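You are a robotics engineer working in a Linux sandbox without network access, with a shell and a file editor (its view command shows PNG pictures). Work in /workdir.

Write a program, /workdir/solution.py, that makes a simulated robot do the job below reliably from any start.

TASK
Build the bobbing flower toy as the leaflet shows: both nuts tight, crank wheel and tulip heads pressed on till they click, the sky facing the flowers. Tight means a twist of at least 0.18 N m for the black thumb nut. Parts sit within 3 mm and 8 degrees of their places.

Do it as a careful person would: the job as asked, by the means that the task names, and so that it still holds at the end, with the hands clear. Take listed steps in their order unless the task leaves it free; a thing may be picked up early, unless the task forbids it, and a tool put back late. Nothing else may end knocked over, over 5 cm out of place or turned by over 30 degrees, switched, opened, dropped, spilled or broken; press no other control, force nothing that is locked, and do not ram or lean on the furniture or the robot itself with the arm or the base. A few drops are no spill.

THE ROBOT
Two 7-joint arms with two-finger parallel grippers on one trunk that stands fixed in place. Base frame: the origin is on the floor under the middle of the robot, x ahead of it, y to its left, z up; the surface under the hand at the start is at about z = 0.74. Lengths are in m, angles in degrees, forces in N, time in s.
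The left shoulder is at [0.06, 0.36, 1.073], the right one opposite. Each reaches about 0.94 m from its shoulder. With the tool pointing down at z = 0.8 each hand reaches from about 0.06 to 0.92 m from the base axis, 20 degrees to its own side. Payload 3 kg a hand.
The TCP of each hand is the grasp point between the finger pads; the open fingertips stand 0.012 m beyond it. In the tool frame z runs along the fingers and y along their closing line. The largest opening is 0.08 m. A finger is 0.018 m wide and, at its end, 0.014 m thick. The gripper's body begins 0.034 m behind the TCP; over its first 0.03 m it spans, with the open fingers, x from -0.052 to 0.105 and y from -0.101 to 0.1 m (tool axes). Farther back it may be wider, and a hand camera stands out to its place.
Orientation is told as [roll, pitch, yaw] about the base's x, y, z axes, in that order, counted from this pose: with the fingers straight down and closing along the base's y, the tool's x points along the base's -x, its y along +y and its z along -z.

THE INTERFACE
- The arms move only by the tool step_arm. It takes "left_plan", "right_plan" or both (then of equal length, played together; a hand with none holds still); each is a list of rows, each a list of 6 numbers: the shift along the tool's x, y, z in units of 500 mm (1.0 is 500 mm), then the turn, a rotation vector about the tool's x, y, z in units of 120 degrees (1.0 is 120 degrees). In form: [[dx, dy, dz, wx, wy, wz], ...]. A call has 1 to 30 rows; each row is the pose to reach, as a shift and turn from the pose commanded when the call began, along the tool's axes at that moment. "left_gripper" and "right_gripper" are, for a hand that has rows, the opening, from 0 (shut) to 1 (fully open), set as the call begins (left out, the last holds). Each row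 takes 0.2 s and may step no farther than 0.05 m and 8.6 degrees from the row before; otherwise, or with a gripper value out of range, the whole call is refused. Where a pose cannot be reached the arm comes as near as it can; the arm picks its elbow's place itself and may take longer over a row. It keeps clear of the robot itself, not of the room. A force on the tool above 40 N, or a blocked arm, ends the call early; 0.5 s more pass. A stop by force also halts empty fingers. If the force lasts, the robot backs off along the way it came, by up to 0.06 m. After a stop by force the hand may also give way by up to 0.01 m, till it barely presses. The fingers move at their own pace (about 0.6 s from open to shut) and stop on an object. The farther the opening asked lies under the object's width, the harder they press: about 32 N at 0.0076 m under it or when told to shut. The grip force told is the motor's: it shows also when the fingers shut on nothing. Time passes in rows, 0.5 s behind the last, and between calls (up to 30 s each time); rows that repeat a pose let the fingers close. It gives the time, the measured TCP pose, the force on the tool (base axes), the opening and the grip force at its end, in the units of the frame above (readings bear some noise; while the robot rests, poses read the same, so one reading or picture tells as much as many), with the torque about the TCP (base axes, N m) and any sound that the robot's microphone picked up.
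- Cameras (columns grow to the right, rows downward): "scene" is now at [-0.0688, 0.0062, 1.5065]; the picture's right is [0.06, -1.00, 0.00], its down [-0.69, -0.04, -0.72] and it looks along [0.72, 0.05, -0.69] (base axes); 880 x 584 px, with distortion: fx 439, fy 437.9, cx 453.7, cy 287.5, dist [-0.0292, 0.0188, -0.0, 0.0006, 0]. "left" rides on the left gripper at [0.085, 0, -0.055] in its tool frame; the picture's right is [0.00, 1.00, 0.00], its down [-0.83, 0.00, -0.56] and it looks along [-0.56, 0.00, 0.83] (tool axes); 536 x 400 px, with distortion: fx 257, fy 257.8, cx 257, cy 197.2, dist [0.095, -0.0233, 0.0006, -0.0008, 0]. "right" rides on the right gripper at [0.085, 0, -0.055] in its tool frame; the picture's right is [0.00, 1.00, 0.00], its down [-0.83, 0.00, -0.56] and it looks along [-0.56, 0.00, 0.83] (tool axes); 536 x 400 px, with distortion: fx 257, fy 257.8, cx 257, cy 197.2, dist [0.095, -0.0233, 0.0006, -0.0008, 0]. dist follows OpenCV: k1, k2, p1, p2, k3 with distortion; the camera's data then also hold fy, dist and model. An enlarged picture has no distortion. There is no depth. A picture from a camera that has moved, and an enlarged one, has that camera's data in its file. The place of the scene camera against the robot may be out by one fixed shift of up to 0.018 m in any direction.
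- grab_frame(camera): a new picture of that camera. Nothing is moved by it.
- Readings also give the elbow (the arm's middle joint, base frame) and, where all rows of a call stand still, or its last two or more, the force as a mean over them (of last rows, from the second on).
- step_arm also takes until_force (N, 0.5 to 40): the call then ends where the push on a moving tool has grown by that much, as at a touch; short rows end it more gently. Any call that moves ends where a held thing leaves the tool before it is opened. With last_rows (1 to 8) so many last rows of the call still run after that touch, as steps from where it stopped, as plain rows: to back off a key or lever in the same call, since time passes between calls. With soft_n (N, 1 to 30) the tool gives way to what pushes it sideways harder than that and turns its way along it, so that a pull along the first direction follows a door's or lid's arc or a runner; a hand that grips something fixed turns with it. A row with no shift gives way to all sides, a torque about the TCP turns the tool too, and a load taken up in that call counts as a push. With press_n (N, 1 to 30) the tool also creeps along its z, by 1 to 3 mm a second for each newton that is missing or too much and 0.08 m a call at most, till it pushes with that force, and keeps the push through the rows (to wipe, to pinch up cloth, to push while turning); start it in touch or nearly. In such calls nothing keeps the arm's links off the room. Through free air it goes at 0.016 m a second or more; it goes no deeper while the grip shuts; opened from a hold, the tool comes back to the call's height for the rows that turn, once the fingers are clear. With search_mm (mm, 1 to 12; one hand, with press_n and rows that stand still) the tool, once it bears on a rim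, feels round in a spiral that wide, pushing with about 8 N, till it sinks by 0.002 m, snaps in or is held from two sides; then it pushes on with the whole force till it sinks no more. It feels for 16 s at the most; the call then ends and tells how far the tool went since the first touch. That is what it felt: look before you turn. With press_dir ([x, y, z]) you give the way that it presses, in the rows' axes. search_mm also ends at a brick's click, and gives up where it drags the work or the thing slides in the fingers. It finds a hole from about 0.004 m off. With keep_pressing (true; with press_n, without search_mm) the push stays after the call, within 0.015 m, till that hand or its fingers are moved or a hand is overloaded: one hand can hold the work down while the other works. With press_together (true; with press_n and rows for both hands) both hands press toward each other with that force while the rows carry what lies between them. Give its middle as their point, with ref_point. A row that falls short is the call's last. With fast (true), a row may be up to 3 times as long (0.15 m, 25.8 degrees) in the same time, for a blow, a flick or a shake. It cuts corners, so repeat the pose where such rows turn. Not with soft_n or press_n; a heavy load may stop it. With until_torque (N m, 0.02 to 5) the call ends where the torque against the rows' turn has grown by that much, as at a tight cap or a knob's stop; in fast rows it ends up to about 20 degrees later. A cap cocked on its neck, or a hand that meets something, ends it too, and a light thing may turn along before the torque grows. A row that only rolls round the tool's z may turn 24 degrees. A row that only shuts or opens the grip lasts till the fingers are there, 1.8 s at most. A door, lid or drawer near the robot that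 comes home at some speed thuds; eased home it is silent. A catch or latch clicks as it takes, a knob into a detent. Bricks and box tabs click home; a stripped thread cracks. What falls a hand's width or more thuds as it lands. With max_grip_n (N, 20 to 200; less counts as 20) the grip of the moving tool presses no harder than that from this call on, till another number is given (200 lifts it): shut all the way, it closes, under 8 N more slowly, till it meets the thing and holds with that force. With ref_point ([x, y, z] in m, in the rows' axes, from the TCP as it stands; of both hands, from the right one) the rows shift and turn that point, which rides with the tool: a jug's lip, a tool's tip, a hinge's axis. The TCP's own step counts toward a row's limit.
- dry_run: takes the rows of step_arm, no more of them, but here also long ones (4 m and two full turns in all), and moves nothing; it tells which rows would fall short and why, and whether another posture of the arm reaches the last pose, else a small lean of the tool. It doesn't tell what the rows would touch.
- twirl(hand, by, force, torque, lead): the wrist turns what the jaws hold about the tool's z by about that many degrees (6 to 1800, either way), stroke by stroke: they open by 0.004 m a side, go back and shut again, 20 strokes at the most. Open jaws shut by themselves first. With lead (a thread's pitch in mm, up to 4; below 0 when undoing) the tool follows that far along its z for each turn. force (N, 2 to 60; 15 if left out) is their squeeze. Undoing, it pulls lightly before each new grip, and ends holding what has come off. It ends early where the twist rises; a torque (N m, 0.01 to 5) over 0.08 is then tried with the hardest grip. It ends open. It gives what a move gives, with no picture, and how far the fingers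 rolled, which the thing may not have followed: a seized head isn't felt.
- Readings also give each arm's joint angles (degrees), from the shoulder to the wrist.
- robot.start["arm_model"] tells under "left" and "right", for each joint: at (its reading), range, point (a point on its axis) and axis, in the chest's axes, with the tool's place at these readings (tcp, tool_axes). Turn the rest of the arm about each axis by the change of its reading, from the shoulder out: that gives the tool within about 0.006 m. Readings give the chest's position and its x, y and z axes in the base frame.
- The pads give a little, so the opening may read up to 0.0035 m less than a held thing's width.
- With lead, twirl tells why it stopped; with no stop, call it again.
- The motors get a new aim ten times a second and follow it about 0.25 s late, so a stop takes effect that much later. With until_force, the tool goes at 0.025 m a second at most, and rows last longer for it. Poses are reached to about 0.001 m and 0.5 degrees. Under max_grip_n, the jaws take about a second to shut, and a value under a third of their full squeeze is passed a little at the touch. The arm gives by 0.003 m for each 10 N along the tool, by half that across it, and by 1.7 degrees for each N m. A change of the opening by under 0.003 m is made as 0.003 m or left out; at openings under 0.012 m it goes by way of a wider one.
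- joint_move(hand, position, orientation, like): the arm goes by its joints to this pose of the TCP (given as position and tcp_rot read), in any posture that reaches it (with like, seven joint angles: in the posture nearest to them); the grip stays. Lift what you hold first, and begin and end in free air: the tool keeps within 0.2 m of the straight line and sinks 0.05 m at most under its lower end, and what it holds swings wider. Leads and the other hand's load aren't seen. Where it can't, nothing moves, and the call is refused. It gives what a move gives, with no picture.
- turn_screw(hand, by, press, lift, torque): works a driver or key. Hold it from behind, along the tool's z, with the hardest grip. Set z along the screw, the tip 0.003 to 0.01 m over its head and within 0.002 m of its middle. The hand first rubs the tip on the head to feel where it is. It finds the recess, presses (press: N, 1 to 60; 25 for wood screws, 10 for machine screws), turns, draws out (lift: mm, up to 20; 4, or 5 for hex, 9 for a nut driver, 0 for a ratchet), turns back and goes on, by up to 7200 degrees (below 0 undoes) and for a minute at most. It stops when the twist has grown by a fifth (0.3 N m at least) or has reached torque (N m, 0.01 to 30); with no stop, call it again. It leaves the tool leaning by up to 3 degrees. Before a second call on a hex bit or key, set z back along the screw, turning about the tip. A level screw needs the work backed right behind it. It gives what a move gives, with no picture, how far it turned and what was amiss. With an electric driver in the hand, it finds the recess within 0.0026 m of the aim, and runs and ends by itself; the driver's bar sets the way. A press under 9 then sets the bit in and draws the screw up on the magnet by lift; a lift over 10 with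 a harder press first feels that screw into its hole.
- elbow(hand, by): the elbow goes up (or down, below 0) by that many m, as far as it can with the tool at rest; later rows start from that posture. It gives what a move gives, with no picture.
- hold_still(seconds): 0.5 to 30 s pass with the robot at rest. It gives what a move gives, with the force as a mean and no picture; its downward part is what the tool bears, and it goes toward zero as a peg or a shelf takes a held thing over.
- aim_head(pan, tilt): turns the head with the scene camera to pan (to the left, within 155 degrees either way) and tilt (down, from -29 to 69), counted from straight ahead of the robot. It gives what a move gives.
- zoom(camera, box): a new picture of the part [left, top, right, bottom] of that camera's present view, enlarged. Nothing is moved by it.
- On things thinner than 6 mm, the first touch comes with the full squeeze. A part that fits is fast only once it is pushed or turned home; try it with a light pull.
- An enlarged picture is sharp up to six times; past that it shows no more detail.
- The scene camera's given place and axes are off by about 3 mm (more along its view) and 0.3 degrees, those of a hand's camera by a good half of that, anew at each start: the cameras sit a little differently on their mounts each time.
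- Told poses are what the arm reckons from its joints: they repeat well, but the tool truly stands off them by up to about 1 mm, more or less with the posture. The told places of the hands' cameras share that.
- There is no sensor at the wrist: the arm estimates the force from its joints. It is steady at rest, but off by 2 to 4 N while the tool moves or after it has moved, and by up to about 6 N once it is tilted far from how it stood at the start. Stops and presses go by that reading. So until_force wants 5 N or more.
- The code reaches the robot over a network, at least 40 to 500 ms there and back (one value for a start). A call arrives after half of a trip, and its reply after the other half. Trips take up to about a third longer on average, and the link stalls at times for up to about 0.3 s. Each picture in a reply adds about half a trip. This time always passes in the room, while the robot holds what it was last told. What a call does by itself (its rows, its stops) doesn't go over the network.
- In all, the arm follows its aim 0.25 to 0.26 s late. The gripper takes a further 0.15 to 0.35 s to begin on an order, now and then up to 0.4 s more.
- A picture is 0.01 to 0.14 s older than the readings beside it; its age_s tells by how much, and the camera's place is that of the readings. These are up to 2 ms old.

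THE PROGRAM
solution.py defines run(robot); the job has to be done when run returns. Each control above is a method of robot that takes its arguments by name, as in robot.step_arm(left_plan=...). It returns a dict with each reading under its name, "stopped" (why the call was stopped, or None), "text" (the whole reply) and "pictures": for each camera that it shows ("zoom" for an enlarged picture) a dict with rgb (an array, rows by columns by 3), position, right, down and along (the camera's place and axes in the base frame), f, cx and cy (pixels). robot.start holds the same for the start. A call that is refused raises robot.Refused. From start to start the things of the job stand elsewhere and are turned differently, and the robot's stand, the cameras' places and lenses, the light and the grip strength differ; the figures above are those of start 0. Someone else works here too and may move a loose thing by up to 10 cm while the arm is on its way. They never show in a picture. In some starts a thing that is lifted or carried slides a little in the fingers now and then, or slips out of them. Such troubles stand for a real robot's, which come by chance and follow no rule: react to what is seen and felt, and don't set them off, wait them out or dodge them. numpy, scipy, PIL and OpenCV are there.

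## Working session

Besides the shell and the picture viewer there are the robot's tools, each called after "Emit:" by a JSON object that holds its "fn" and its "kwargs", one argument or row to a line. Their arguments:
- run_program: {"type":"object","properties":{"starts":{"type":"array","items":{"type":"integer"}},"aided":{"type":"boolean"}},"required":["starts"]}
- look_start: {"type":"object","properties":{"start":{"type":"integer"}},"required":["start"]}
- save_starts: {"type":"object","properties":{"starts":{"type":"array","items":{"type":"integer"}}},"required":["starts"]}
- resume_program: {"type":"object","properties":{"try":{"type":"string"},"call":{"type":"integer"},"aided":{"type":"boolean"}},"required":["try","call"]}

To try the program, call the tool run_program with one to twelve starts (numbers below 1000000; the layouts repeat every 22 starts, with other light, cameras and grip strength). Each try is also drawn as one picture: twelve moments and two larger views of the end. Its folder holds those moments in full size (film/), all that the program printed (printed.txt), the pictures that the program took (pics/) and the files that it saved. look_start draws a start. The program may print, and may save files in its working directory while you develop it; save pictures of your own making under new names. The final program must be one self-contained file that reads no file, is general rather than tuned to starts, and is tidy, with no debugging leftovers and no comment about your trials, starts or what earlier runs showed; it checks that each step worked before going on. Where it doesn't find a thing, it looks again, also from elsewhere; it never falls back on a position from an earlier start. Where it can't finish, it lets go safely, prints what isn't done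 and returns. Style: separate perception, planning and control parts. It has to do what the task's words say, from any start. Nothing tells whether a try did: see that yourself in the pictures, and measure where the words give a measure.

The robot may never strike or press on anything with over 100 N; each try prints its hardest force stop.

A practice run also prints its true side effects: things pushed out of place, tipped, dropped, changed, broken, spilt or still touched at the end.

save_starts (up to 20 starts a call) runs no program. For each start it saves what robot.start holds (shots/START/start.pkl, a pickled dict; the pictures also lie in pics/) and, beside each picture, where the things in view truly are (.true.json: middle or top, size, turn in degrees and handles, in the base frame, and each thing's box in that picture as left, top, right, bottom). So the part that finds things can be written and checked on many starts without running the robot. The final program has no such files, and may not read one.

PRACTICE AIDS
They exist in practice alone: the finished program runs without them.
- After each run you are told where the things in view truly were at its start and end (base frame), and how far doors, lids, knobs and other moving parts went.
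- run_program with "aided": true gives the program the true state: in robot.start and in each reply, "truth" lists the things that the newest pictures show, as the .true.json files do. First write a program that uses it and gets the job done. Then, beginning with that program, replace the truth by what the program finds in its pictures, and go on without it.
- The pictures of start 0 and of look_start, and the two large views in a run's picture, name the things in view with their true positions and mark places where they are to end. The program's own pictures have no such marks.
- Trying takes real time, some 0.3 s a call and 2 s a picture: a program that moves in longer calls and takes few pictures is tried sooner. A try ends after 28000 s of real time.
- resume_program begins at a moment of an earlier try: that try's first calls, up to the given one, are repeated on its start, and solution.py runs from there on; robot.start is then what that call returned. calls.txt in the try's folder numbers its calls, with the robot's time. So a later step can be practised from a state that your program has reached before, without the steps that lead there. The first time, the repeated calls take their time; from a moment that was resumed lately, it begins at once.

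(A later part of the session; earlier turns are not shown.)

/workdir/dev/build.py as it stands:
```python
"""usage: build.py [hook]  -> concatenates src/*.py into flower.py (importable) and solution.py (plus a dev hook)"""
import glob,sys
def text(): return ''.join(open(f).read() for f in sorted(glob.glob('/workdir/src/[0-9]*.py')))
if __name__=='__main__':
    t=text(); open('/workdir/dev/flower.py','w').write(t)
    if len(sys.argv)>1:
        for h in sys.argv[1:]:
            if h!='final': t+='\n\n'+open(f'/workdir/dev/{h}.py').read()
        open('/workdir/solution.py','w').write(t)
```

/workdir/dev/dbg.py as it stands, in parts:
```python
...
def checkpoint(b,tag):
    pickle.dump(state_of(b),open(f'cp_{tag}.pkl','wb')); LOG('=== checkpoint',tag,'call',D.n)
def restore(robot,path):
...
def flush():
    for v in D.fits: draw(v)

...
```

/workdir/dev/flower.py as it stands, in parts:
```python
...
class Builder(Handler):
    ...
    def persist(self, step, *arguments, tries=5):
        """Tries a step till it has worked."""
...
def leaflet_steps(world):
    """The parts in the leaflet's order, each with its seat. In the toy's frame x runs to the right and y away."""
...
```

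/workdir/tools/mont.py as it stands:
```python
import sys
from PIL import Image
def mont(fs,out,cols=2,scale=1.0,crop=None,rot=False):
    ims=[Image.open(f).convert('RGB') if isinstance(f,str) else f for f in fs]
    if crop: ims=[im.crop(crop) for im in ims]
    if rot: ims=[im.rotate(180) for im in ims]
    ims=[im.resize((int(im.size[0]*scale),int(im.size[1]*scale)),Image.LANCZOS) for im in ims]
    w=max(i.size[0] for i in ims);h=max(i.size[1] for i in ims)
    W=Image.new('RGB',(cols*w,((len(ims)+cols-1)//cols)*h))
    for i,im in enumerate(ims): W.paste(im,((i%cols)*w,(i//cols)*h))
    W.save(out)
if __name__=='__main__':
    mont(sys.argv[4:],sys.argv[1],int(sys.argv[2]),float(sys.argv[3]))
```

```bash
cd /workdir && cat dev/dbg.py tools/brief.sh tools/log.sh tools/ov.py tools/dry.py tools/worlds.py
```

```text
# ---------------- development hooks (not part of the final program)
import pickle,time,os,sys
np.set_printoptions(suppress=True,linewidth=170,precision=2)
class D: log=None; n=0; pic=0; t0=time.time(); b=None; draw=True; fits=[]
def LOG(*a):
    if D.log is None: D.log=open('log.txt','w')
    D.log.write(f'[{D.n} {time.time()-D.t0:.0f}s] '+' '.join(str(x) for x in a)+'\n'); D.log.flush()
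def PS(T): return f"{np.round(at(T)*1000,1)} yaw {swing_and_yaw(T)[1]:.0f} lean {angle_between(T[:3,2],-Z):.0f}>{heading(T[:3,2]):.0f}"
_call=Rig.call
def call(s,tool,**k):
    D.n+=1
    r=_call(s,tool,**k)
    if tool=='zoom': D.pic+=1; return r
    h=k.get('hand') or ('left' if 'left_plan' in k else 'right'); a=s.arms[h]
    LOG(' ',tool,h,len(k.get(h+'_plan',[])),{x:(round(y,3) if isinstance(y,float) else y) for x,y in k.items() if 'plan' not in x and x!='hand'},PS(a.pose),'F',a.force.round(1),'o',round(a.opening*1000,1),('J',a.joints.round().astype(int).tolist()) if len(k.get(h+'_plan',[0]*20))>14 and 'until_force' not in k else '',('STOP '+r['stopped'][:110]) if r.get('stopped') else '',('SOUND '+str(r['sound'])) if r.get('sound') else '')
    extra=[l for l in r['text'].split('\n') if not l.startswith(('left_','right_','time','chest','head ','left joints','right joints'))]
    if 'heard' in r['text'] and not hasattr(D,'keys'): D.keys=1; LOG('KEYS',[(x,r[x]) for x in r if 'heard' in x or 'sound' in x])
    if extra and (tool!='step_arm' or 'heard' in r['text'] or 'out of reach' in r['text']): LOG('     TEXT',' | '.join(extra)[:500])
    return r
Rig.call=call
_look=Rig.look
def look(s,name,points,slack=.0003):
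    v=_look(s,name,points,slack); v.num=D.n; return v
Rig.look=look
_fit=fit
NAMES={id(k.shape):k.name for k in globals().values() if isinstance(k,Kind)}; NAMES.update({id(k.shape):k.name for k in STEMS+TULIPS})
def fit(guesses,views,others=(),reach=.004):
    _fit(guesses,views,others,reach); r=guesses[0].camera_shifts
    LOG('    fit',[getattr(v,'num',0) for v in views],' | '.join(f"{NAMES.get(id(g.shape),'grp')} s{g.support:.2f} n{g.points} d{np.r_[g.change[:3]*1000,np.degrees(g.change[3:])].round(1)}" for g in guesses),{k:(x*1000).round(1).tolist() for k,x in r.items() if norm(x)>.0003})
    for v in views: v.last=getattr(v,'last',{}); v.last.update({id(g.shape):(g.shape,g.pose,v.origin+r[v.name],[(h.shape,h.pose) for h in guesses if h is not g]+list(others)) for g in guesses})
    for v in D.fits:
        if v not in views: draw(v)
    D.fits=list(views)
def draw(v):
    if not D.draw: return
    im=np.clip(v.rgb*1.25,0,255).astype('u1'); o0=v.origin
    for sh,T,d,others in list(v.last.values())[-3:]:
        v.origin=d; o=Outline(v,sh,T,others+v.hands,120); off,st=o.match(v,.001)
        for p,dd,s in zip(o.pixels,off,st):
            c=(0,255,0) if s>.4 and abs(dd)*np.median(o.depth)/v.focal<.0006 else (255,255,0) if s>.4 else (255,0,255)
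            cv2.circle(im,(int(p[0]*16),int(p[1]*16)),14,c,-1,cv2.LINE_AA,4)
    v.origin=o0
    if v.axes[1]@Z>.2: im=np.ascontiguousarray(im[::-1,::-1])
    cv2.putText(im,f'{v.num} {v.name}',(3,14),0,.5,(255,255,0)); os.makedirs('ov',exist_ok=True); cv2.imwrite(f'ov/{v.num:04d}.jpg',im[...,::-1])
def traced(cls,name,show=lambda s,a,r:''):
    f=getattr(cls,name)
    def g(s,*a,**k):
        LOG(name,*[x.kind.name if isinstance(x,Thing) else x.side for x in a if isinstance(x,(Thing,Arm))]); t=time.time()
        try: r=f(s,*a,**k)
        except Mishap as e: LOG('  !!',name,e); raise
        m=show(s,a,r)
        if m: LOG('  ->',name,m,f'{time.time()-t:.1f}s')
        return r
    setattr(cls,name,g)
def GS(g): return 'held' if g is None else f"{g.side} {PS(g.tool)} open {g.opening*1000:.0f} back {(g.back*1000).round(0)} cost {g.cost:.1f} in-part {(at(inverse(g.station.pose)@g.tool)*1000).round(0)}"
traced(Handler,'plan',lambda s,a,r:'\n      pick '+GS(r[0])+'\n      place '+GS(r[1]))
traced(Handler,'grips_on',lambda s,a,r:'\n      pick '+GS(r[0])+'\n      place '+GS(r[1]))
for n in 'take slide put_down survey calibrate_head withdraw recover approach'.split(): traced(Handler,n)
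traced(Handler,'eyes_on',lambda s,a,r:r)
for n in 'insert measure check click_on screw steady install'.split(): traced(Builder,n)
_misfit=Seat.misfit
def misfit(s,t):
    r=_misfit(s,t); LOG('  misfit',t.kind.name,f'out {r[0]*1000:.1f} beside {r[1]*1000:.1f} askew {r[2]:.1f}'); return r
Seat.misfit=misfit
def state_of(b):
    w=b.world; ix={id(t):i for i,t in enumerate(w.things)}
    return dict(n=D.n,things=[(t.local,None if t.parent is None else t.parent.side if isinstance(t.parent,Arm) else ix[id(t.parent)],{k:v for k,v in vars(t).items() if k not in('kind','shape','local','parent')}) for t in w.things],
        sensors={k:(vars(s.told),s.error,s.palette.cloth if s.palette else None) for k,s in b.rig.sensors.items()},widths={h:a.load_width for h,a in b.arms.items()},
        readings={k:v for k,v in b.rig.readings.items() if k not in('pictures','truth')},extra={k:v for k,v in vars(b).items() if isinstance(v,(int,float,str,np.ndarray))})
def checkpoint(b,tag):
    pickle.dump(state_of(b),open(f'cp_{tag}.pkl','wb')); LOG('=== checkpoint',tag,'call',D.n)
def restore(robot,path):
    S=pickle.load(open(path,'rb')) if isinstance(path,str) else path; st=robot.start
    class R: pass
    fake=R(); fake.start=dict(S['readings'],pictures={k:dict(position=v[0]['origin'],right=v[0]['axes'][0],down=v[0]['axes'][1],along=v[0]['axes'][2],f=v[0]['focal'],cx=v[0]['middle'][0],cy=v[0]['middle'][1],rgb=np.zeros((v[0]['size'][1],v[0]['size'][0],3))) for k,v in S['sensors'].items()})
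    b=Builder(fake); b.rig.robot=robot; D.n=S['n']; vars(b).update(S['extra'])
    if st and 'left_position' in st: b.rig.readings=st
    for k,(_,e,c) in S['sensors'].items(): b.rig.sensors[k].error=e; b.rig.sensors[k].palette=Palette(np.array([c]))
    for t,(T,p,more) in zip(b.world.things,S['things']):
        t.local=T; t.parent=None if p is None else b.arms[p] if isinstance(p,str) else b.world.things[p]; vars(t).update(more)
        if isinstance(p,str): b.arms[p].load=t; b.arms[p].load_width=S['widths'][p]
    for t in b.world.things:
        if t.kind in STEMS and t.parent is not None and t.parent.kind is DECK: t.attach(b.world.base)
    for r in b.world.racks:
        if not hasattr(r,'home'): r.home=r.pose
    return b
def flush():
    for v in D.fits: draw(v)

def recorded(name):
    f=getattr(Builder,name)
    def g(s,*a):
        ix={id(t):i for i,t in enumerate(s.world.things)}
        def enc(x): return ('thing',ix[id(x)]) if isinstance(x,Thing) else ('arm',x.side) if isinstance(x,Arm) else ('seat',dict(vars(x),host=ix[id(x.host)])) if isinstance(x,Seat) else ('raw',x)
        if D.record:
            with open('rec.pkl','ab') as fh: pickle.dump(dict(name=name,n=D.n,pic=D.pic,args=[enc(x) for x in a],state=state_of(s)),fh)
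        return f(s,*a)
    setattr(Builder,name,g)
D.record=True
for n in 'measure sight sight_load check look_over'.split():
    if hasattr(Builder,n): recorded(n)
#!/bin/bash
# brief.sh run from to : only the eventful lines
W=${W:-190} /workdir/tools/log.sh $1 ${2:-0} ${3:-99999} '^\[[0-9]* [0-9]*s\]   step_arm [a-z]* [0-9]* \{\}[^S]*$|fit \[[0-9, ]*\] [a-z ]* s(0\.[7-9]|1\.)[^|]*$|fit \[[0-9, ]*\] [a-z]* stem s[^|]*$|\] eyes_on|measure|approach|_gripper: [01]\.[0-9]*[1-9]|_gripper.: (1\.0|0\.[0-9]*[1-9])|until_force.: 8[^S]*$|\] plan |-> plan|withdraw|\] take|\] check|\] insert'
#!/bin/bash
# log.sh run from to [grep-v pattern]
f=$(ls -d /workdir/runs/*$1* | tail -1)/log.txt
awk -v a=${2:-0} -v b=${3:-99999} '/^\[/{n=substr($1,2)+0} n>=a && n<=b' $f | grep -v -E "${4:-^$}" | sed -e 's/step_arm //' -e "s/; the commanded.*//" -e 's/stopped in row [0-9]* ([a-z ]*): //' -e 's/the force on the tool changed by as much as was asked/touch/' -e "s/'//g" -e 's/  */ /g' -e 's/ [0-9]*s\]/]/' -e 's/press_dir: \[[^]]*\]//' | cut -c1-${W:-200}
"usage: ov.py run cols scale n1 n2 a-b ..."
import sys,glob,os; sys.path.insert(0,'/workdir/tools')
from mont import mont
run=sorted(glob.glob(f'/workdir/runs/*{sys.argv[1]}*'))[-1]; fs=sorted(glob.glob(run+'/ov/*.jpg')); sel=[]
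for a in sys.argv[4:]:
    lo,hi=(map(int,a.split('-')) if '-' in a else (int(a),int(a))); sel+=[f for f in fs if lo<=int(os.path.basename(f)[:4])<=hi]
from PIL import Image
ims=[Image.open(f).convert('RGB') for f in (sel or fs)]; ims=[i.resize((536,int(i.size[1]*536/i.size[0]))) if i.size[0]>600 and len(ims)>2 else i for i in ims]
mont(ims,'/workdir/pics/a.png',int(sys.argv[2]),float(sys.argv[3])); print(run,len(ims))
import sys,time; sys.path.insert(0,'/workdir/tools')
from worlds import *
import flower
def PS(T): return f"{angle_between(T[:3,2],-Z):.0f}>{heading(T[:3,2]):.0f}"
def site(w):
    old=w.base.pose; w.base.pose=building_site(old,Space(w.clouds(w.group(w.base)))); T=w.base.pose
    return f"<{at(T)[:2].round(3).tolist()} {heading(T[:3,0]):.0f} d{norm(at(T)-at(old))*1000:.0f} "+'/'.join(f"{posture(s,T@at_mm(*st,135)@DOWN)[0]:.3f}" for s,st in zip(HANDS,STUDS))+'>'
def dry(n,verbose=False,only=None):
    w=world(n); out=[f"{n}:"]
    for k,(th,seat) in enumerate(leaflet_steps(w)):
        t=time.time(); ch=None
        if k==1: site(w)
        if k==4: w.racks[0].pose=giving_way(w.racks[0],w.racks[0].pose,Space(w.clouds([w.racks[0]]))); out.append(site(w))
        if th.kind is FENCE:
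            R=w.racks[2]; h=R.pose; R.pose=swung_in(R,h,Space(w.clouds(w.group(R)))); old=w.base.pose
            w.base.pose=T=finishing_site(old,th.pose,Space(w.clouds(w.group(w.base)))); out.append(f"<pull {norm(turn_vector(inverse(h)@R.pose)):.0f} B {((at(T)-at(old))[:2]*1000).round().astype(int).tolist()} {heading(T[:3,0]):.0f}>")
        if only and k not in only:
            th.attach(seat.host,seat.pose)
            if th.kind in STEMS: th.pose=shift(0,0,-.006)@th.pose
            continue
        space=Space(w.clouds([th])); stops=resting_places(th.kind,space)
        for c in(1,2):
            ch=plan_carries(th.kind,first_station(th),seat.stations(),stops,space,c)
            if ch: break
        nm=''.join(x[:3] for x in th.kind.name.split()[:1])
        if ch: m=nm+':'+''.join(a.side[0].upper() for a,b in ch)+(f'({sum(a.cost+b.cost for a,b in ch):.0f})' if sum(a.cost+b.cost for a,b in ch)>1.5 else '')+(f'v{ch[-1][1].station.short*1000:.0f}' if ch[-1][1].station.short else '')
        else: m=nm+':---'
        if verbose: print(m,f'{time.time()-t:.1f}s',[(PS(a.tool),round(a.cost,1),PS(b.tool),round(b.cost,1),(at(inverse(b.station.pose)@b.tool)*1000).round().tolist()) for a,b in ch or []])
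        elif time.time()-t>6: m+=f'[{time.time()-t:.0f}s]'
        out.append(m); th.attach(seat.host,shift(-seat.way*ch[-1][1].station.short)@ch[-1][1].station.pose if ch else seat.pose)
        if th.kind in STEMS: th.pose=shift(0,0,-.006)@th.pose
    print(' '.join(out),flush=True); return w
if __name__=='__main__':
    only=eval(sys.argv[2]) if len(sys.argv)>2 else None; ns=eval(sys.argv[1])
    for n in np.ravel(ns): dry(int(n),np.ndim(ns)==0,only)
"Builds World poses of all 22 layouts from the saved truth (tulips and leaflet from the start picture)."
import sys,pickle,json; sys.path.insert(0,'/workdir/dev')
from flower import *
def make(n):
    st=pickle.load(open(f'/workdir/shots/{n}/start.pkl','rb')); p=st['pictures']['scene']; TR={}
    for c in('scene','left','right'):
        for t in json.load(open(f'/workdir/shots/{n}/pics/000_{c}.true.json'))['things']:
            if not any(np.allclose(t['centre'],u['centre']) for u in TR.get(t['name'],[])): TR.setdefault(t['name'],[]).append(t)
    w=World(); P=lambda t,yaw=None:shift(*t['centre'][:2],TABLE)@turn(Z,t['yaw'] if yaw is None else yaw)
    K=np.array([[p['f'],0,p['cx']],[0,p.get('fy',p['f']),p['cy']],[0,0,1]]); K2=np.array([[2*p['f'],0,2*p['cx']],[0,2*p['f'],2*p['cy']],[0,0,1]])
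    m=cv2.initUndistortRectifyMap(K,np.array(p['dist']),None,K2,(1760,1168),cv2.CV_32FC1); q=dict(rgb=cv2.remap(p['rgb'],*m,cv2.INTER_CUBIC),f=K2[0,0],cx=K2[0,2],cy=K2[1,2])
    v=View(q,'scene',Sensor(p).told,.015,[],None); px=v.project(grid(steps(.53,.95,.015),steps(-.55,.55,.015),[TABLE]))[0]; v.palette=Palette(v.colours(px[v.shows(px)][None])[0])
    w.base.pose=P(TR['crank toy base'][0]); w.of_kind(DECK)[0].pose=P(TR['green deck'][0])
    g=search(DECK.shape,DECK.rests[:1],[v],(at(w.of_kind(DECK)[0].pose),(.03,.03)),[],(10,10,.01,.1,.1,10),(-110,-70)); v.slack=1e-4
    g=search(DECK.shape,DECK.rests[:1],[v],(at(w.of_kind(DECK)[0].pose),(.03,.03)),[],(10,10,.01,.1,.1,10),(-110,-70)); v.origin+=at(w.of_kind(DECK)[0].pose)-at(g.pose)
    c=TR['camshaft'][0]; w.racks[0].pose=P(c,c['yaw']-180)@at_mm(-7,0,0)
    W=max(TR['blue side wall'],key=lambda t:t['centre'][1]); w.racks[1].pose=P(W)@at_mm(59 if len(TR['blue side wall'])>1 else 30,0,0)
    w.racks[2].pose=P(TR['sky board'][0])@at_mm(0,-35,0)
    for name,u in(('red toadstool',-69),('long green stem',-23),('short green stem',23),('medium green stem',69)):
        if name in TR: w.racks[3].pose=P(TR[name][0])@at_mm(-u,0,0)
    for k,name in((NUT,'black thumb nut'),(LEAF,'leaf pair')):
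        for th,t in zip(w.of_kind(k),TR.get(name,[])): th.pose=P(t)
    for th in w.things:
        if not th.known and th.parent is None:
            g=search(th.shape,th.kind.rests[:1],[v],WORK_AREA,w.placed(),FLAT,(-110,-70) if th is w.leaflet else None)
            if g and g.support>.35: th.pose=g.pose
    print(n,[t.kind.name for t in w.things if not t.known],flush=True)
    return [t.local if t.parent is None else None for t in w.things]
def world(n):
    w=World()
    for t,T in zip(w.things,pickle.load(open('/workdir/dev/worlds.pkl','rb'))[n]):
        if t.parent is None: t.local=T
    return w
if __name__=='__main__': pickle.dump({n:make(n) for n in range(22)},open('/workdir/dev/worlds.pkl','wb'))
```

```bash
cd /workdir && cat > dev/t3.py <<'EOF'
def run(robot):
    b=restore(robot,'/workdir/runs/038_start0/cp_room.pkl'); w=b.world
    S=list(leaflet_steps(w))
    try:
        for k,(t,s) in enumerate(S):
            if 16<=k<=18:
                b.persist(b.install,t,s,tries=2); checkpoint(b,f'i{k}')
    except Mishap as e: print('MISHAP',e)
    finally: flush()
EOF
python dev/build.py dbg t3; tail -3 runs/038_start0/calls.txt; sed -n 530,534p runs/038_start0/calls.txt | cut -c1-150
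```

```text
544 1758.8 s step_arm
545 1759.6 s zoom
546 1760.0 s zoom
530 1725.4 s step_arm
531 1728.2 s step_arm
532 1728.4 s zoom
533 1736.3 s step_arm
534 1736.5 s zoom
```

Emit:
{"fn": "resume_program", "kwargs": {
  "try": "038_start0",
  "call": 532
}}

```text
start 0: the program ran to its end; ended at 2018 s after 97 calls; force stops 0; side effects: toy sky is still touched; picture: runs/039_start0/film.png
truly, at the start (base frame, m): crank toy base middle [0.785, 0.074, 0.798], turned -91.0 degrees; blue side wall middle [0.634, 0.351, 0.791], turned -95.0 degrees; blue side wall middle [0.628, 0.293, 0.791], turned -95.0 degrees; camshaft middle [0.658, 0.033, 0.773], turned 99.0 degrees; green deck middle [0.579, 0.025, 0.753], turned -91.0 degrees; medium green stem middle [0.867, -0.256, 0.809], turned -90.0 degrees; leaf pair middle [0.739, -0.136, 0.747], turned -75.0 degrees; long green stem middle [0.867, -0.164, 0.821], turned -90.0 degrees; leaf pair middle [0.551, -0.146, 0.747], turned -109.0 degrees; short green stem middle [0.867, -0.21, 0.798], turned -90.0 degrees; leaf pair middle [0.624, -0.319, 0.747], turned -56.0 degrees; red toadstool middle [0.867, -0.118, 0.784], turned -90.0 degrees; white fence middle [0.805, 0.37, 0.775], turned -97.0 degrees; sky board middle [0.867, 0.363, 0.852], turned -97.0 degrees; black thumb nut middle [0.627, -0.156, 0.748], turned -71.0 degrees; black thumb nut middle [0.619, -0.235, 0.748], turned -107.0 degrees
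truly, at the end (base frame, m): crank toy base middle [0.727, 0.011, 0.798], turned -90.0 degrees; blue side wall middle [0.728, 0.127, 0.789], turned -90.0 degrees; blue side wall middle [0.727, -0.103, 0.789], turned -90.0 degrees; camshaft middle [0.726, 0.005, 0.801], turned 0.0 degrees; green deck middle [0.728, 0.011, 0.845], turned -90.0 degrees; medium green stem middle [0.728, 0.063, 0.873], turned -57.0 degrees; leaf pair middle [0.731, 0.01, 0.93], turned -105.0 degrees; long green stem middle [0.73, 0.01, 0.893], turned -101.0 degrees; leaf pair middle [0.729, -0.04, 0.881], turned -89.0 degrees; short green stem middle [0.728, -0.04, 0.868], turned -88.0 degrees; leaf pair middle [0.728, 0.063, 0.897], turned -57.0 degrees; red toadstool middle [0.689, 0.095, 0.772], turned -105.0 degrees; white fence middle [0.677, -0.019, 0.773], turned -90.0 degrees; sky board middle [0.437, 0.533, 0.912], turned -25.0 degrees; black thumb nut middle [0.707, 0.104, 0.852], turned -29.0 degrees; black thumb nut middle [0.747, -0.081, 0.852], turned -163.0 degrees
Trouble: the sky doesn't go in.
Trouble: joint_move was refused: it found no way there; nothing moved.
MISHAP joint_move was refused: it found no way there; nothing moved
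```

```bash
cd /workdir && W=230 tools/log.sh 039 532 700 '^\[[0-9]* [0-9]*s\]     fit.*stem' | head -150
```

```text
[532] install fence
[532] plan fence
[532] -> plan 
 pick left [775.9 297.4 791.3] yaw -140 lean 44>40 open 35 back [-29. -25. 39.] cost 1.0 in-part [66. -9. 42.]
 place left [666.6 -80.8 788. ] yaw -147 lean 45>33 open 26 back [-32. -21. 39.] cost 2.3 in-part [66. -9. 42.] 2.4s
[532] take fence
[533] left 24 {left_gripper: 0.442} [747.1 272.6 831.6] yaw -140 lean 45>40 F [-2.7 -1.8 -0.8] o 35.7 (J, [52, 51, -46, 109, -32, 10, -84]) 
[534] fit [534] grp s0.75 n99 d[ 2.4 1.7 -0.6 0. 0.1 0.9] {}
[534] fit [534] fence s0.96 n123 d[ 0. -0.3 0.1 -0.2 -0.6 -0.1] {}
[535] left 2 {} [755.9 277.6 822.3] yaw -139 lean 44>41 F [-2.2 -1.7 -1.7] o 35.7 
[536] left 7 {until_force: 8} [778.9 299.7 791.4] yaw -139 lean 44>41 F [-2.6 -0.3 -1.8] o 35.7 
[537] fit [537] grp s0.63 n115 d[-0.1 -1.1 -0.7 0. -0.2 -0.1] {}
[537] fit [537] grp s0.63 n114 d[ 5. -0.9 -0.4 0.1 -0.1 -3.9] {}
[537] fit [537] grp s0.68 n120 d[ 0.1 4.2 -0.2 0.1 -0. 3.5] {}
[537] fit [537] grp s0.52 n111 d[ 3. -1.5 -0.2 -0.1 -0.1 -4.6] {}
[537] fit [537] grp s0.54 n104 d[ 2.8 -2.1 -2. 0.1 -0. -4.8] {left: [-0.0, 0.0, 0.5]}
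[537] fit [537] fence s0.80 n99 d[ 0. -0.2 0. -1.8 -0.7 0.3] {}
[538] left 5 {until_force: 8} [779.3 297.8 792.8] yaw -138 lean 44>40 F [-1.9 0.1 -3.1] o 35.7 
[539] left 1 {left_gripper: 0.0} [779.3 297.8 792.9] yaw -138 lean 44>40 F [-2.2 0.2 -3.2] o 12.3 
[540] left 6 {} [779.1 297.4 827.2] yaw -138 lean 44>39 F [-2.3 0.5 -2.7] o 11.9 
[540] approach
[541] left 30 {} [666.2 -80.8 876.8] yaw -147 lean 45>33 F [-2.9 -0.5 -2.9] o 11.9 (J, [68, 52, -32, 85, -29, 43, -79]) 
[542] left 4 {} [666.9 -80.8 843.5] yaw -147 lean 45>33 F [-3.8 -0.5 -1.6] o 11.9 
[543] fit [543] fence s0.86 n80 d[ 0.3 -0.6 -0.2 -0.2 0.8 1.2] {}
[544] left 6 {until_force: 8} [667.6 -80.6 810.3] yaw -146 lean 45>34 F [-1.4 0.3 -1.4] o 11.9 
[544] eyes_on left
[545] right 24 {right_gripper: 1.0} [ 676.1 -316.8 864.3] yaw 90 lean 18>90 F [-1.2 -0.9 0. ] o 80.1 (J, [-2, 28, 3, 112, 25, 43, -108]) 
[545] -> eyes_on [left, right] 3.2s
[545] measure left fence
[547] fit [546, 547] fence s0.57 n115 d[-0.2 -0.1 0.3 0.1 -0.2 0.3] {right: [0.4, 0.3, 0.8]}
[547] fit [546, 547] fence s0.69 n103 d[-0.4 -0.2 0.6 0.4 -0.3 0.5] {right: [0.3, 0.6, 1.8]}
[547] fit [546, 547] grp s0.83 n174 d[ 1.4 -0.7 0.1 0. 0.2 0.1] {right: [-0.4, -0.4, -0.8]}
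[547] fit [546, 547] fence s0.68 n120 d[-0.4 -0.3 0.6 -0.2 0.3 -0.1] | grp s0.83 n169 d[ 0. -0. 0.3 -0.1 -0.1 -0. ] {right: [-0.3, 0.3, -0.7]}
[548] left 4 {until_force: 8} [668.2 -82.2 809.1] yaw -145 lean 44>34 F [-1.9 -0.4 -2.9] o 11.9 
[548] insert left fence
[549] left 17 {until_force: 7} [668.3 -83.2 790.8] yaw -145 lean 44>34 F [-2.8 1.1 2. ] o 11.9 
[549] withdraw left base
[550] left 1 {left_gripper: 0.329} [668.3 -83.3 789.7] yaw -145 lean 44>34 F [-2.6 -0.5 -0.7] o 25.9 
[551] left 10 {} [ 636.1 -104.2 828.2] yaw -145 lean 44>34 F [-1.3 0.3 -3.7] o 25.9 
[551] check fence
[553] fit [552, 553] grp s0.66 n177 d[-0.9 -2.2 0.2 0.2 -0.2 0.3] {left: [-0.1, -1.3, -0.7], right: [0.3, 1.9, -0.3]}
[553] fit [552, 553] grp s0.65 n179 d[-0.9 -2.2 0.3 0.3 -0.2 2. ] {left: [-0.1, -1.3, -0.8], right: [0.3, 1.9, -0.4]}
[553] fit [552, 553] grp s0.34 n32 d[ 0.1 1. -0. -0.9 0.1 -0. ] {right: [-1.0, 0.1, 0.0]}
[553] fit [552, 553] grp s0.32 n34 d[ 0.1 1.1 -0. -0.9 0.1 -0. ] {right: [-1.1, 0.1, 0.0]}
[553] fit [552, 553] grp s0.31 n45 d[ 0.1 0.8 1.5 -0.3 -0.6 0. ] {right: [-0.8, 0.1, -0.8]}
[553] fit [552, 553] grp s0.61 n41 d[ 0.2 0.1 -0.4 -2.3 -0. 0. ] {right: [-0.1, 0.2, 0.2]}
[553] fit [552, 553] grp s0.96 n27 d[ 0.1 0.9 -0. -0.4 0. -0. ] {right: [-0.9, 0.1, 0.0]}
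[553] fit [552, 553] grp s1.00 n27 d[ 0.1 0.9 -0. -0.4 0. -0. ] {right: [-0.9, 0.1, 0.0]}
[553] fit [552, 553] fence s0.63 n147 d[ 0.1 1. 1.3 -0.5 0.3 -0.3] {left: [0.1, -0.7, -0.7], right: [-0.1, 0.2, 0.3]}
[553] fit [552, 553] fence s0.60 n139 d[-0.1 0.8 -4. -1. 0.1 -0.4] {left: [-0.1, -0.5, 0.3], right: [0.1, 0.1, 0.7]}
[553] misfit fence out 1.3 beside 1.0 askew 0.6
[554] right 24 {right_gripper: 1.0} [ 399.7 -550.2 999.4] yaw 25 lean 0>-91 F [-0.1 -0.3 0.7] o 80.1 (J, [-21, -22, -9, 153, -5, 49, -51]) 
[554] === checkpoint i16 call 554
[554] install toadstool
[554] plan toadstool
[554] -> plan 
 pick right [ 870.1 -118.4 793.6] yaw 31 lean 30>31 open 56 back [-24. -14. 48.] cost 0.5 in-part [ 0. 0. 34.]
 place right [ 550.7 -120. 756.1] yaw 180 lean 39>-0 open 56 back [-35. 0. 43.] cost 0.0 in-part [ 0. 0. 34.] 7.1s
[554] take toadstool
[555] left 23 {left_gripper: 1.0} [ 479.5 332.2 1000.7] yaw -65 lean 15>33 F [-1.9 -1. -1.8] o 79.8 (J, [58, -33, -53, 152, -50, 49, -23]) 
[556] left 13 {} [ 400.1 549.6 1001. ] yaw -25 lean 0>110 F [-2.1 -1.4 0.7] o 79.8 
[557] joint_move left 0 {position: [0.4, 0.55, 1.0], orientation: [0.0, 0.0, -25.0], like: [-29, -35, 0, 148, 0, 65, -54]} [399.6 550. 999.9] yaw -25 lean 0>155 F [-1.2 1.1 1.8] o 79.8 (J, [-18, -22, -11, 153, -6, 49, -50]) 
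[558] right 19 {right_gripper: 0.7} [ 762.7 -213.2 1001.5] yaw 29 lean 24>31 F [-0.5 -0.7 0.1] o 56.0 (J, [4, 24, 7, 104, 11, 30, -27]) 
[559] right 14 {} [ 846.9 -132.7 841.2] yaw 31 lean 30>30 F [0.4 0.5 1.4] o 56.0 
[560] fit [560] grp s0.76 n195 d[-3.4 -0.4 -0. -0.1 -0. -0.5] {}
[560] fit [560] toadstool s0.87 n112 d[ 1.5 1.1 0.5 -0.4 1.2 0.2] {right: [-0.1, -0.1, -0.5]}
[561] right 1 {} [ 849.8 -128.6 831.9] yaw 30 lean 29>31 F [-0.2 -0.5 0.6] o 56.0 
[562] right 7 {until_force: 8} [ 869.2 -117.5 794.1] yaw 30 lean 29>32 F [-0.8 1.1 0.4] o 56.0 
[563] fit [563] grp s0.89 n213 d[-2.8 -1.5 0.7 0.2 0.1 -1.4] {}
[563] fit [563] toadstool s0.83 n126 d[-1.6 -0.6 0. -0.7 1.6 -0.2] {}
[564] right 5 {until_force: 8} [ 865.8 -119.8 794.9] yaw 30 lean 27>31 F [-0.4 0.2 -0.1] o 56.0 
[565] right 1 {right_gripper: 0.0} [ 866.3 -119.7 794.8] yaw 30 lean 27>32 F [-0.3 0.5 0.3] o 32.2 
[566] right 6 {} [ 866.5 -120. 830. ] yaw 30 lean 27>32 F [ 0.2 -0.2 -1.1] o 32.2 
[566] put_down toadstool
[566] approach
[567] right 22 {} [ 632.8 -120.6 950.3] yaw 141 lean 35>6 F [0.5 0. 0.2] o 32.2 (J, [26, 15, -8, 128, -59, 6, -65]) 
[568] right 16 {} [ 549.8 -120.2 798.6] yaw -180 lean 39>-0 F [1.2 0.5 0.7] o 32.2 (J, [30, 28, -6, 127, -125, 16, -32]) 
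[569] fit [569] toadstool s0.94 n161 d[-0.3 -0.2 -0.7 0.4 -0.8 -1.1] {}
[570] right 6 {until_force: 8} [ 552.2 -120.4 763.7] yaw 179 lean 40>-1 F [ 1. -0.1 0.2] o 32.2 
[571] right 10 {until_force: 6} [ 550.7 -120.3 757.4] yaw 179 lean 40>-1 F [ 0.8 -0.2 1.9] o 32.2 STOP touch
[571] withdraw right
[572] right 1 {right_gripper: 0.7} [ 550.7 -120.3 757.4] yaw 179 lean 40>-1 F [0.9 0.1 1.4] o 56.3 
[573] right 10 {} [ 516. -119.9 799.9] yaw 179 lean 40>-1 F [ 0. -0.1 0.5] o 56.3 
[573] plan toadstool
[573] -> plan 
 pick left [ 550.7 -120. 756.1] yaw -1 lean 9>7 open 56 back [-9. -1. 54.] cost 0.0 in-part [ 0. -0. 34.]
 place left [678. 96.6 786.8] yaw 180 lean 60>0 open 47 back [-48. -0. 28.] cost 1.0 in-part [ 0. 0. 34.] 2.5s
[573] take toadstool
[574] right 30 {right_gripper: 1.0} [ 435.5 -417.9 1120.2] yaw 72 lean 13>-1 F [ 0.2 0.7 -0.3] o 80.1 (J, [16, -43, -23, 151, -18, 58, -67]) 
[575] right 17 {} [ 401.1 -550.3 1000.5] yaw 25 lean 0>-128 F [-0.3 0.5 0.2] o 80.1 (J, [0, -25, -30, 152, -16, 51, -42]) 
[576] joint_move right 0 {position: [0.4, -0.55, 1.0], orientation: [0.0, 0.0, 25.0], like: [-29, -35, 0, 148, 0, 65, -54]} [ 399.9 -550.3 1000.4] yaw 25 lean 0>-110 F [0.2 0.2 0.7] o 80.1 (J, [-18, -22, -11, 153, -6, 49, -50]) 
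[577] left 18 {left_gripper: 0.7} [ 498.7 82.8 1000.8] yaw -8 lean 6>7 F [-1.9 1. -0.2] o 55.6 (J, [2, -2, 31, 133, -4, 44, 28]) 
[578] left 18 {} [ 542.1 -120.6 810.7] yaw -1 lean 9>6 F [-0.1 -0.2 -0.5] o 55.6 (J, [24, 44, 24, 98, -38, 39, 70]) 
[579] fit [579] toadstool s0.92 n130 d[-1.7 -0.8 -0. 0. 0. 1.6] {}
[580] left 1 {} [ 542.7 -122.5 798.8] yaw 1 lean 9>12 F [-0.7 1.3 1.3] o 55.6 
[581] left 7 {until_force: 8} [ 549.2 -121. 756.9] yaw 1 lean 9>11 F [-0.5 -2.2 -0.1] o 55.6 
[582] fit [582] toadstool s0.95 n141 d[-0.3 -0.1 0. 0. -0. -0.1] {}
[583] left 1 {left_gripper: 0.0} [ 549.3 -121. 757. ] yaw 1 lean 9>11 F [-0.8 -2.1 -0.3] o 32.2 
[584] left 3 {} [ 549.1 -120.6 771.3] yaw 1 lean 9>11 F [-1.2 -0.4 0.3] o 32.2 
[584] approach
[585] left 26 {} [632. 19.4 918.5] yaw -116 lean 41>1 F [-0.8 -2.9 -0.6] o 32.2 (J, [11, 26, 21, 115, -87, 27, -12]) 
[586] left 18 {} [678.5 96.2 839.4] yaw 180 lean 60>1 F [-0.5 -0.4 -3.1] o 32.2 (J, [15, 35, 11, 113, -135, 36, -32]) 
[587] fit [587] toadstool s0.72 n97 d[-0.3 -0.2 -0.3 0.1 1. 1.4] {}
[587] fit [587] toadstool s0.84 n112 d[ -0.2 -0.2 -0. 0.6 -18.7 -0. ] {}
[588] left 7 {until_force: 8} [677.4 96. 804. ] yaw -179 lean 79>1 F [-2.6 -2.5 -1.5] o 32.2 
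[588] eyes_on left
[589] right 25 {right_gripper: 1.0} [ 618.6 -120.2 868.7] yaw 75 lean 18>76 F [-0.5 -0.6 0.2] o 80.1 (J, [12, 24, 10, 122, 25, 26, -76]) 
[590] right 4 {} [ 619.6 -120.7 840.7] yaw 75 lean 18>75 F [-1.1 -0.1 -0.9] o 80.1 
[590] -> eyes_on [left, right] 4.0s
[590] measure left toadstool
[592] fit [591, 592] toadstool s0.65 n185 d[ 0.1 0. -0.3 -0.1 1.5 -0.2] {right: [-0.0, -0.2, -0.6]}
[592] fit [591, 592] toadstool s0.63 n195 d[-0.1 -0. -0.4 -0.5 5.5 -0.6] {right: [-1.9, 0.4, 0.9]}
[592] fit [591, 592] grp s0.65 n122 d[ 0.4 0.7 0.2 -0.2 0.1 -0.3] {right: [0.2, 0.3, -0.3]}
[592] fit [591, 592] grp s0.66 n116 d[ 0.5 -1.5 -0.1 0. -0. 1.4] {right: [-0.6, 0.8, 0.2]}
[592] fit [591, 592] grp s0.64 n135 d[ 0.7 2.3 -0.4 0.2 -0.1 1.5] {right: [-2.0, 1.0, 0.9]}
[592] fit [591, 592] toadstool s0.67 n186 d[-0. 0. -0.1 -0.2 0.7 -0.2] | grp s0.64 n123 d[-0. 0. 0.2 -0. 0. -0. ] {right: [0.1, 0.4, -0.0]}
[593] left 4 {until_force: 8} [677.8 96.7 800.9] yaw -179 lean 76>1 F [-2.5 -0.7 -1.5] o 32.2 
[593] insert left toadstool
[594] left 14 {until_force: 7} [678.7 97. 790.3] yaw -179 lean 77>2 F [-3.4 0.3 -2. ] o 32.2 STOP touch
[595] left 5 {press_n: 9, , search_mm: 3} [673.4 96.5 787.7] yaw -178 lean 76>2 F [-2.3 0.1 5.7] o 31.8 
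[595] withdraw left base
[596] left 1 {left_gripper: 0.588} [673.2 96.4 787.8] yaw -178 lean 76>2 F [-1.1 -0.3 -1.8] o 46.9 
[597] left 10 {} [625.6 97.4 811.6] yaw -179 lean 76>2 F [-1.5 0.6 -3.7] o 46.9 
[597] check toadstool
[599] fit [598, 599] grp s0.67 n215 d[ 0.2 0.4 -0.3 -0. -0.2 0.3] {left: [-0.2, -0.3, 0.5], right: [0.1, 0.2, 0.9]}
[599] fit [598, 599] grp s0.66 n210 d[ 0.2 0.4 -0.3 0. -0.2 -1.3] {left: [-0.2, -0.3, 0.5], right: [0.1, 0.2, 0.9]}
[599] fit [598, 599] grp s0.70 n213 d[ 4.6 0.3 -0.3 -0. -0.2 5.3] {left: [-0.7, -0.4, 0.5], right: [-0.4, 0.3, 0.8]}
[599] fit [598, 599] grp s0.69 n85 d[-0. 0.5 -0. -1.9 0.1 -0. ] {right: [-0.5, 0.1, 0.0]}
[599] fit [598, 599] grp s0.67 n94 d[ 0. 0.5 -0.1 -1.6 -0.2 -0. ] {right: [-0.6, 0.1, 0.1]}
[599] fit [598, 599] grp s0.85 n34 d[-0.2 0.9 0.2 -0. 0.1 -0. ] {left: [-0.3, -0.2, -0.1], right: [-0.6, 0.1, 0.0]}
[599] fit [598, 599] grp s0.96 n24 d[ 0.1 0.6 -0. -0.2 0. -0. ] {right: [-0.6, 0.1, 0.0]}
[599] fit [598, 599] grp s0.72 n134 d[-0.2 0.2 -0.6 -1.2 -0.1 -0. ] {left: [0.1, -0.4, 0.2], right: [-0.3, 0.2, 0.1]}
[599] fit [598, 599] grp s0.80 n113 d[-0.1 0.2 -1.7 -1. 0. 0. ] {left: [-0.0, -0.4, -0.0], right: [-0.2, 0.3, 0.9]}
[599] fit [598, 599] toadstool s0.56 n169 d[-2.1 0.6 -2.5 3.6 0.8 0.2] {left: [-0.1, -0.2, 0.3], right: [1.3, -0.2, 0.3]}
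[599] fit [598, 599] toadstool s0.19 n194 d[-1.6 -0.6 -3.6 -1.5 -0.9 -1.5] {left: [1.0, 0.3, 1.4], right: [-0.2, -0.0, -0.5]}
[599] misfit toadstool out -2.5 beside 2.2 askew 3.7
[600] right 23 {right_gripper: 1.0} [ 412. -524.3 1000.7] yaw 28 lean 1>69 F [-0.3 0.4 1.4] o 80.1 (J, [-16, -23, -10, 153, -3, 49, -50]) 
[601] right 6 {} [ 401. -550. 999.5] yaw 25 lean 0>-98 F [0.8 1.4 0.7] o 80.1 
[601] === checkpoint i17 call 601
[601] install sky
[601] plan sky
[601] -> plan 
 pick left [818.5 452.8 892.3] yaw -83 lean 30>-79 open 66 back [-5. 27. 48.] cost 0.0 in-part [-83. 0. 145.]
 place left [779. 95.4 892.3] yaw -90 lean 30>-90 open 28 back [ 0. 27. 48.] cost 0.0 in-part [-83. 0. 145.] 0.2s
[601] take sky
[602] left 28 {left_gripper: 0.825} [791.4 429.4 966.1] yaw -95 lean 29>-60 F [ 0.8 -2.3 0.5] o 66.1 (J, [-57, 57, 64, 88, -27, 50, -92]) 
[603] left 8 {} [813.7 480.4 939.8] yaw -83 lean 30>-79 F [-0.5 0.1 1.6] o 66.1 
[604] fit [604] grp s0.94 n109 d[-1.3 -0.6 -0.2 0.2 -0.4 -1. ] {}
[604] fit [604] sky s0.94 n72 d[-0.1 0.1 0.1 0.9 0.2 -0.1] {}
[605] left 1 {} [814.3 473.7 932.2] yaw -84 lean 29>-80 F [-0.4 0.1 0.6] o 66.1 
```

View /workdir/runs/039_start0/film.png

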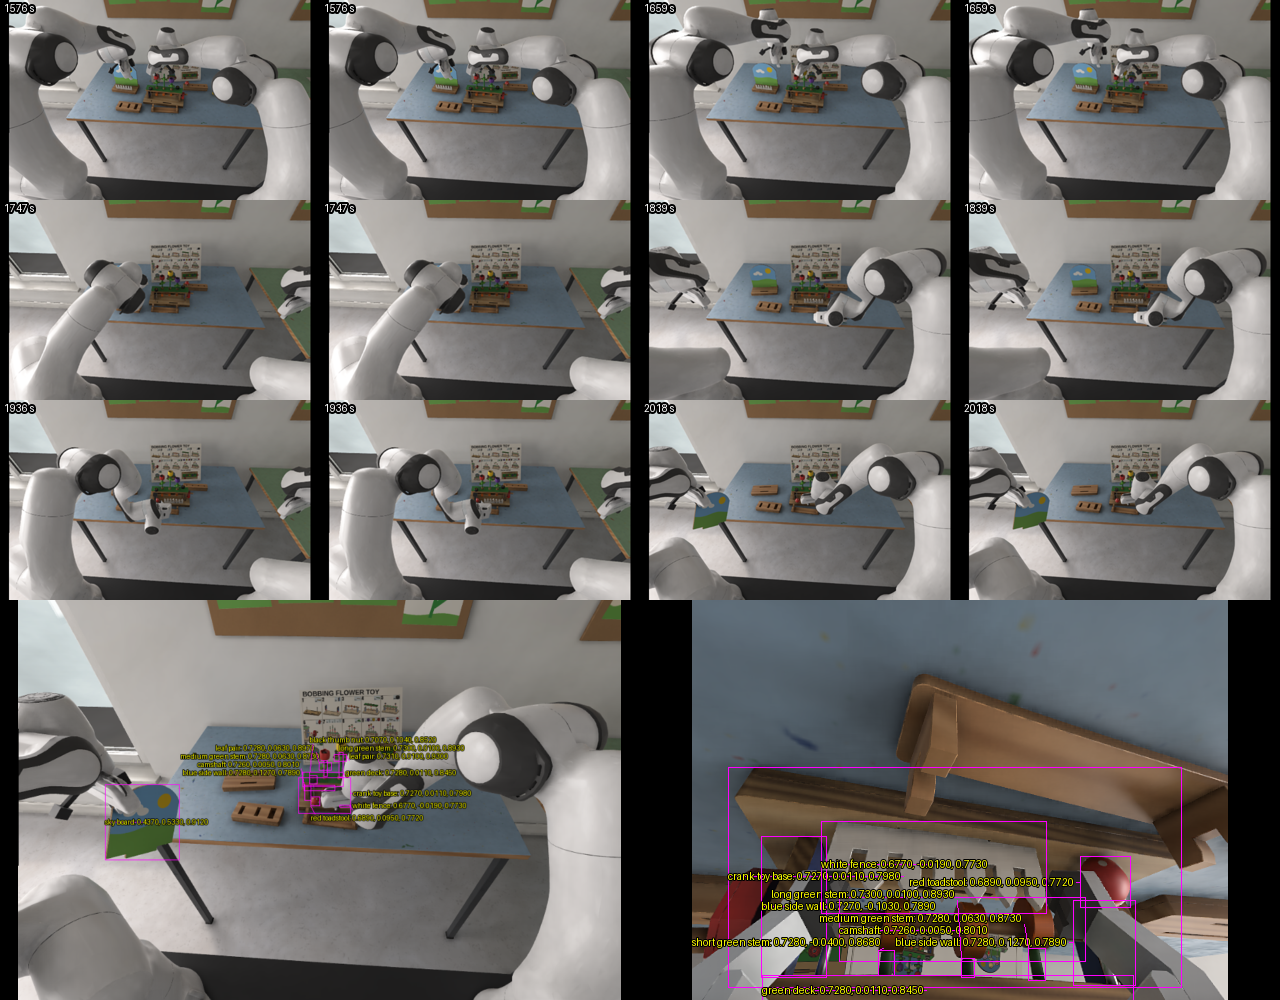

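```bash
cd /workdir && W=230 tools/log.sh 039 605 700 '^\[[0-9]* [0-9]*s\]     fit.*stem' | head -80; python tools/ov.py 039 3 0.8 579-599
```

```text
[605] left 1 {} [814.3 473.7 932.2] yaw -84 lean 29>-80 F [-0.4 0.1 0.6] o 66.1 
[606] left 7 {until_force: 8} [818.6 450.7 894.4] yaw -84 lean 29>-80 F [-1.2 0.6 0.7] o 66.1 
[607] fit [607] grp s0.97 n103 d[ 0.3 0.1 -0.1 0. -0. -0.2] {}
[607] fit [607] sky s0.96 n83 d[-0.2 -0.5 0.1 0.3 0.1 -0.2] {}
[608] left 1 {left_gripper: 0.0} [818.9 450.8 894.5] yaw -84 lean 29>-79 F [-0.3 0.4 1. ] o 5.9 
[609] left 5 {} [817.6 450.9 924.2] yaw -84 lean 29>-79 F [-1.2 -0.6 -2.2] o 5.9 
[609] approach
[610] left 24 {} [778.8 94.8 949.4] yaw -90 lean 30>-90 F [ 0.3 -0.3 -0.5] o 5.9 (J, [-24, 61, 59, 77, -24, 55, -65]) 
[611] fit [611] sky s0.96 n71 d[-0. -0.1 -0. 0.3 -0.1 0.9] {}
[612] left 6 {until_force: 8} [779.3 93.5 917.3] yaw -90 lean 29>-90 F [-1.9 -0.1 4.8] o 5.9 
[612] eyes_on left
[613] right 18 {right_gripper: 1.0} [ 589.9 -110.4 1001.5] yaw 16 lean 15>16 F [-0.7 0.4 -1.2] o 80.1 (J, [5, 6, 21, 128, -8, 32, 15]) 
[614] right 14 {} [624.8 -29.5 817.6] yaw 15 lean 18>15 F [-1.5 0. 0.8] o 80.1 
[614] -> eyes_on [left, right] 11.5s
[614] measure left sky
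[616] fit [615, 616] sky s0.65 n92 d[ 0.1 -0.1 0.3 0.1 1. 0.2] {right: [0.1, 0.1, 0.6]}
[616] fit [615, 616] sky s0.66 n94 d[ 2.4 -0.1 4.6 -0.1 -1.5 0. ] {right: [0.3, 0.0, 1.0]}
[616] fit [615, 616] grp s0.67 n208 d[-0.7 0.8 -1.2 -0.2 -0. -0.4] {left: [0.0, -0.1, 0.3], right: [-0.4, 1.6, -1.0]}
[616] fit [615, 616] grp s0.67 n212 d[ 4.3 1.1 -1.1 -0.2 0. 4.6] {left: [-0.0, -0.2, 0.3], right: [-0.4, 1.8, -0.9]}
[616] fit [615, 616] grp s0.67 n213 d[-0.6 1. -1.1 -0.2 -0. -2.1] {left: [0.0, -0.2, 0.3], right: [-0.3, 1.7, -0.9]}
[616] fit [615, 616] sky s0.65 n99 d[ 0.2 -0. 0.3 0.1 1.3 0.3] | grp s0.65 n213 d[-0.1 -0.2 -0.3 0. -0.1 0. ] {right: [-0.4, 1.3, -1.4]}
[617] left 5 {until_force: 8} [779.7 95.8 916.7] yaw -90 lean 30>-89 F [-2.8 1.9 10.6] o 5.9 
[617] measure left sky
[619] fit [618, 619] sky s0.65 n101 d[ 0.1 0. 0.1 0.2 0.3 -0.2] {right: [-0.1, -0.3, -1.1]}
[619] fit [618, 619] sky s0.77 n107 d[-1.5 0.1 0.8 0.1 3.4 -0.4] {right: [0.1, 0.9, -2.1]}
[619] fit [618, 619] grp s0.68 n206 d[ 0. -0.9 -0.6 0.1 -0.2 0.1] {right: [-0.3, -0.5, 0.4]}
[619] fit [618, 619] grp s0.69 n210 d[ 0. -0.8 -0.5 0.1 -0.2 1.8] {right: [-0.3, -0.4, 0.5]}
[619] fit [618, 619] grp s0.68 n210 d[-4.9 -0.9 -0.5 0.1 -0.2 -4.9] {right: [-0.3, -0.6, 0.5]}
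[619] fit [618, 619] sky s0.72 n111 d[-0.2 0. -0. -0. -0.1 -0. ] | grp s0.69 n215 d[ 0. -0.1 -0.1 -0. -0.1 -0. ] {right: [-0.3, -0.5, 0.3]}
[620] left 5 {until_force: 8} [779.3 96.7 914.1] yaw -90 lean 33>-90 F [-1.9 -0.9 0.1] o 5.9 STOP touch
[620] measure left sky
[622] fit [621, 622] sky s0.74 n102 d[ 0. -0.1 0.2 -0.3 0.2 0.1] {right: [0.3, 0.8, -0.7]}
[622] fit [621, 622] sky s0.74 n101 d[ 0.2 -0. 1.4 -0.4 0.3 -0. ] {right: [0.2, 0.2, -2.0]}
[622] fit [621, 622] grp s0.68 n213 d[-0.1 -0.6 0.3 -0. 0. -0.1] {right: [-0.7, -0.8, -0.8]}
[622] fit [621, 622] grp s0.68 n218 d[-0.1 -0.7 0.2 -0. 0. -1.7] {right: [-0.6, -0.9, -0.9]}
[622] fit [621, 622] grp s0.68 n216 d[ 4.8 -0.7 0.2 -0. 0. 4.9] {right: [-0.7, -0.8, -0.8]}
[622] fit [621, 622] sky s0.74 n103 d[ 0.2 0.1 0.7 -0. -0.1 -0.1] | grp s0.68 n212 d[ 0. 0. 0.1 -0. 0. 0. ] {right: [-0.7, -0.8, -0.7]}
[623] left 4 {until_force: 8} [778.9 95.5 913.3] yaw -90 lean 35>-89 F [ 0.4 1.5 -0.2] o 5.9 
[623] insert left sky
[624] left 17 {until_force: 7} [779.4 96.1 899.7] yaw -90 lean 35>-90 F [-1.4 0.6 0.1] o 5.9 STOP touch
[625] left 5 {press_n: 9, , search_mm: 3} [780. 95.3 899.1] yaw -91 lean 34>-91 F [-0.9 3. 5.3] o 5.9 
[625] !! insert the sky doesnt go in
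[625] !! install the sky doesnt go in
[625] recover
[626] left 9 {until_force: 15} [779.4 94.4 917.5] yaw -91 lean 34>-90 F [-0.8 -1.8 -1.9] o 5.9 
[626] survey
[627] left 24 {} [ 513.4 413.8 1159.7] yaw -44 lean 11>-90 F [-1.5 -1. -0.3] o 5.9 (J, [-125, 34, 126, 124, -17, 77, -35]) 
[628] left 16 {} [ 400.1 550.3 1000.3] yaw -26 lean 0>91 F [-0.7 0.2 -2. ] o 5.9 (J, [-142, 50, 116, 149, -48, 67, -18]) 
[629] !! survey joint_move was refused: it found no way there; nothing moved
[629] !! recover joint_move was refused: it found no way there; nothing moved
/workdir/runs/039_start0 7
```

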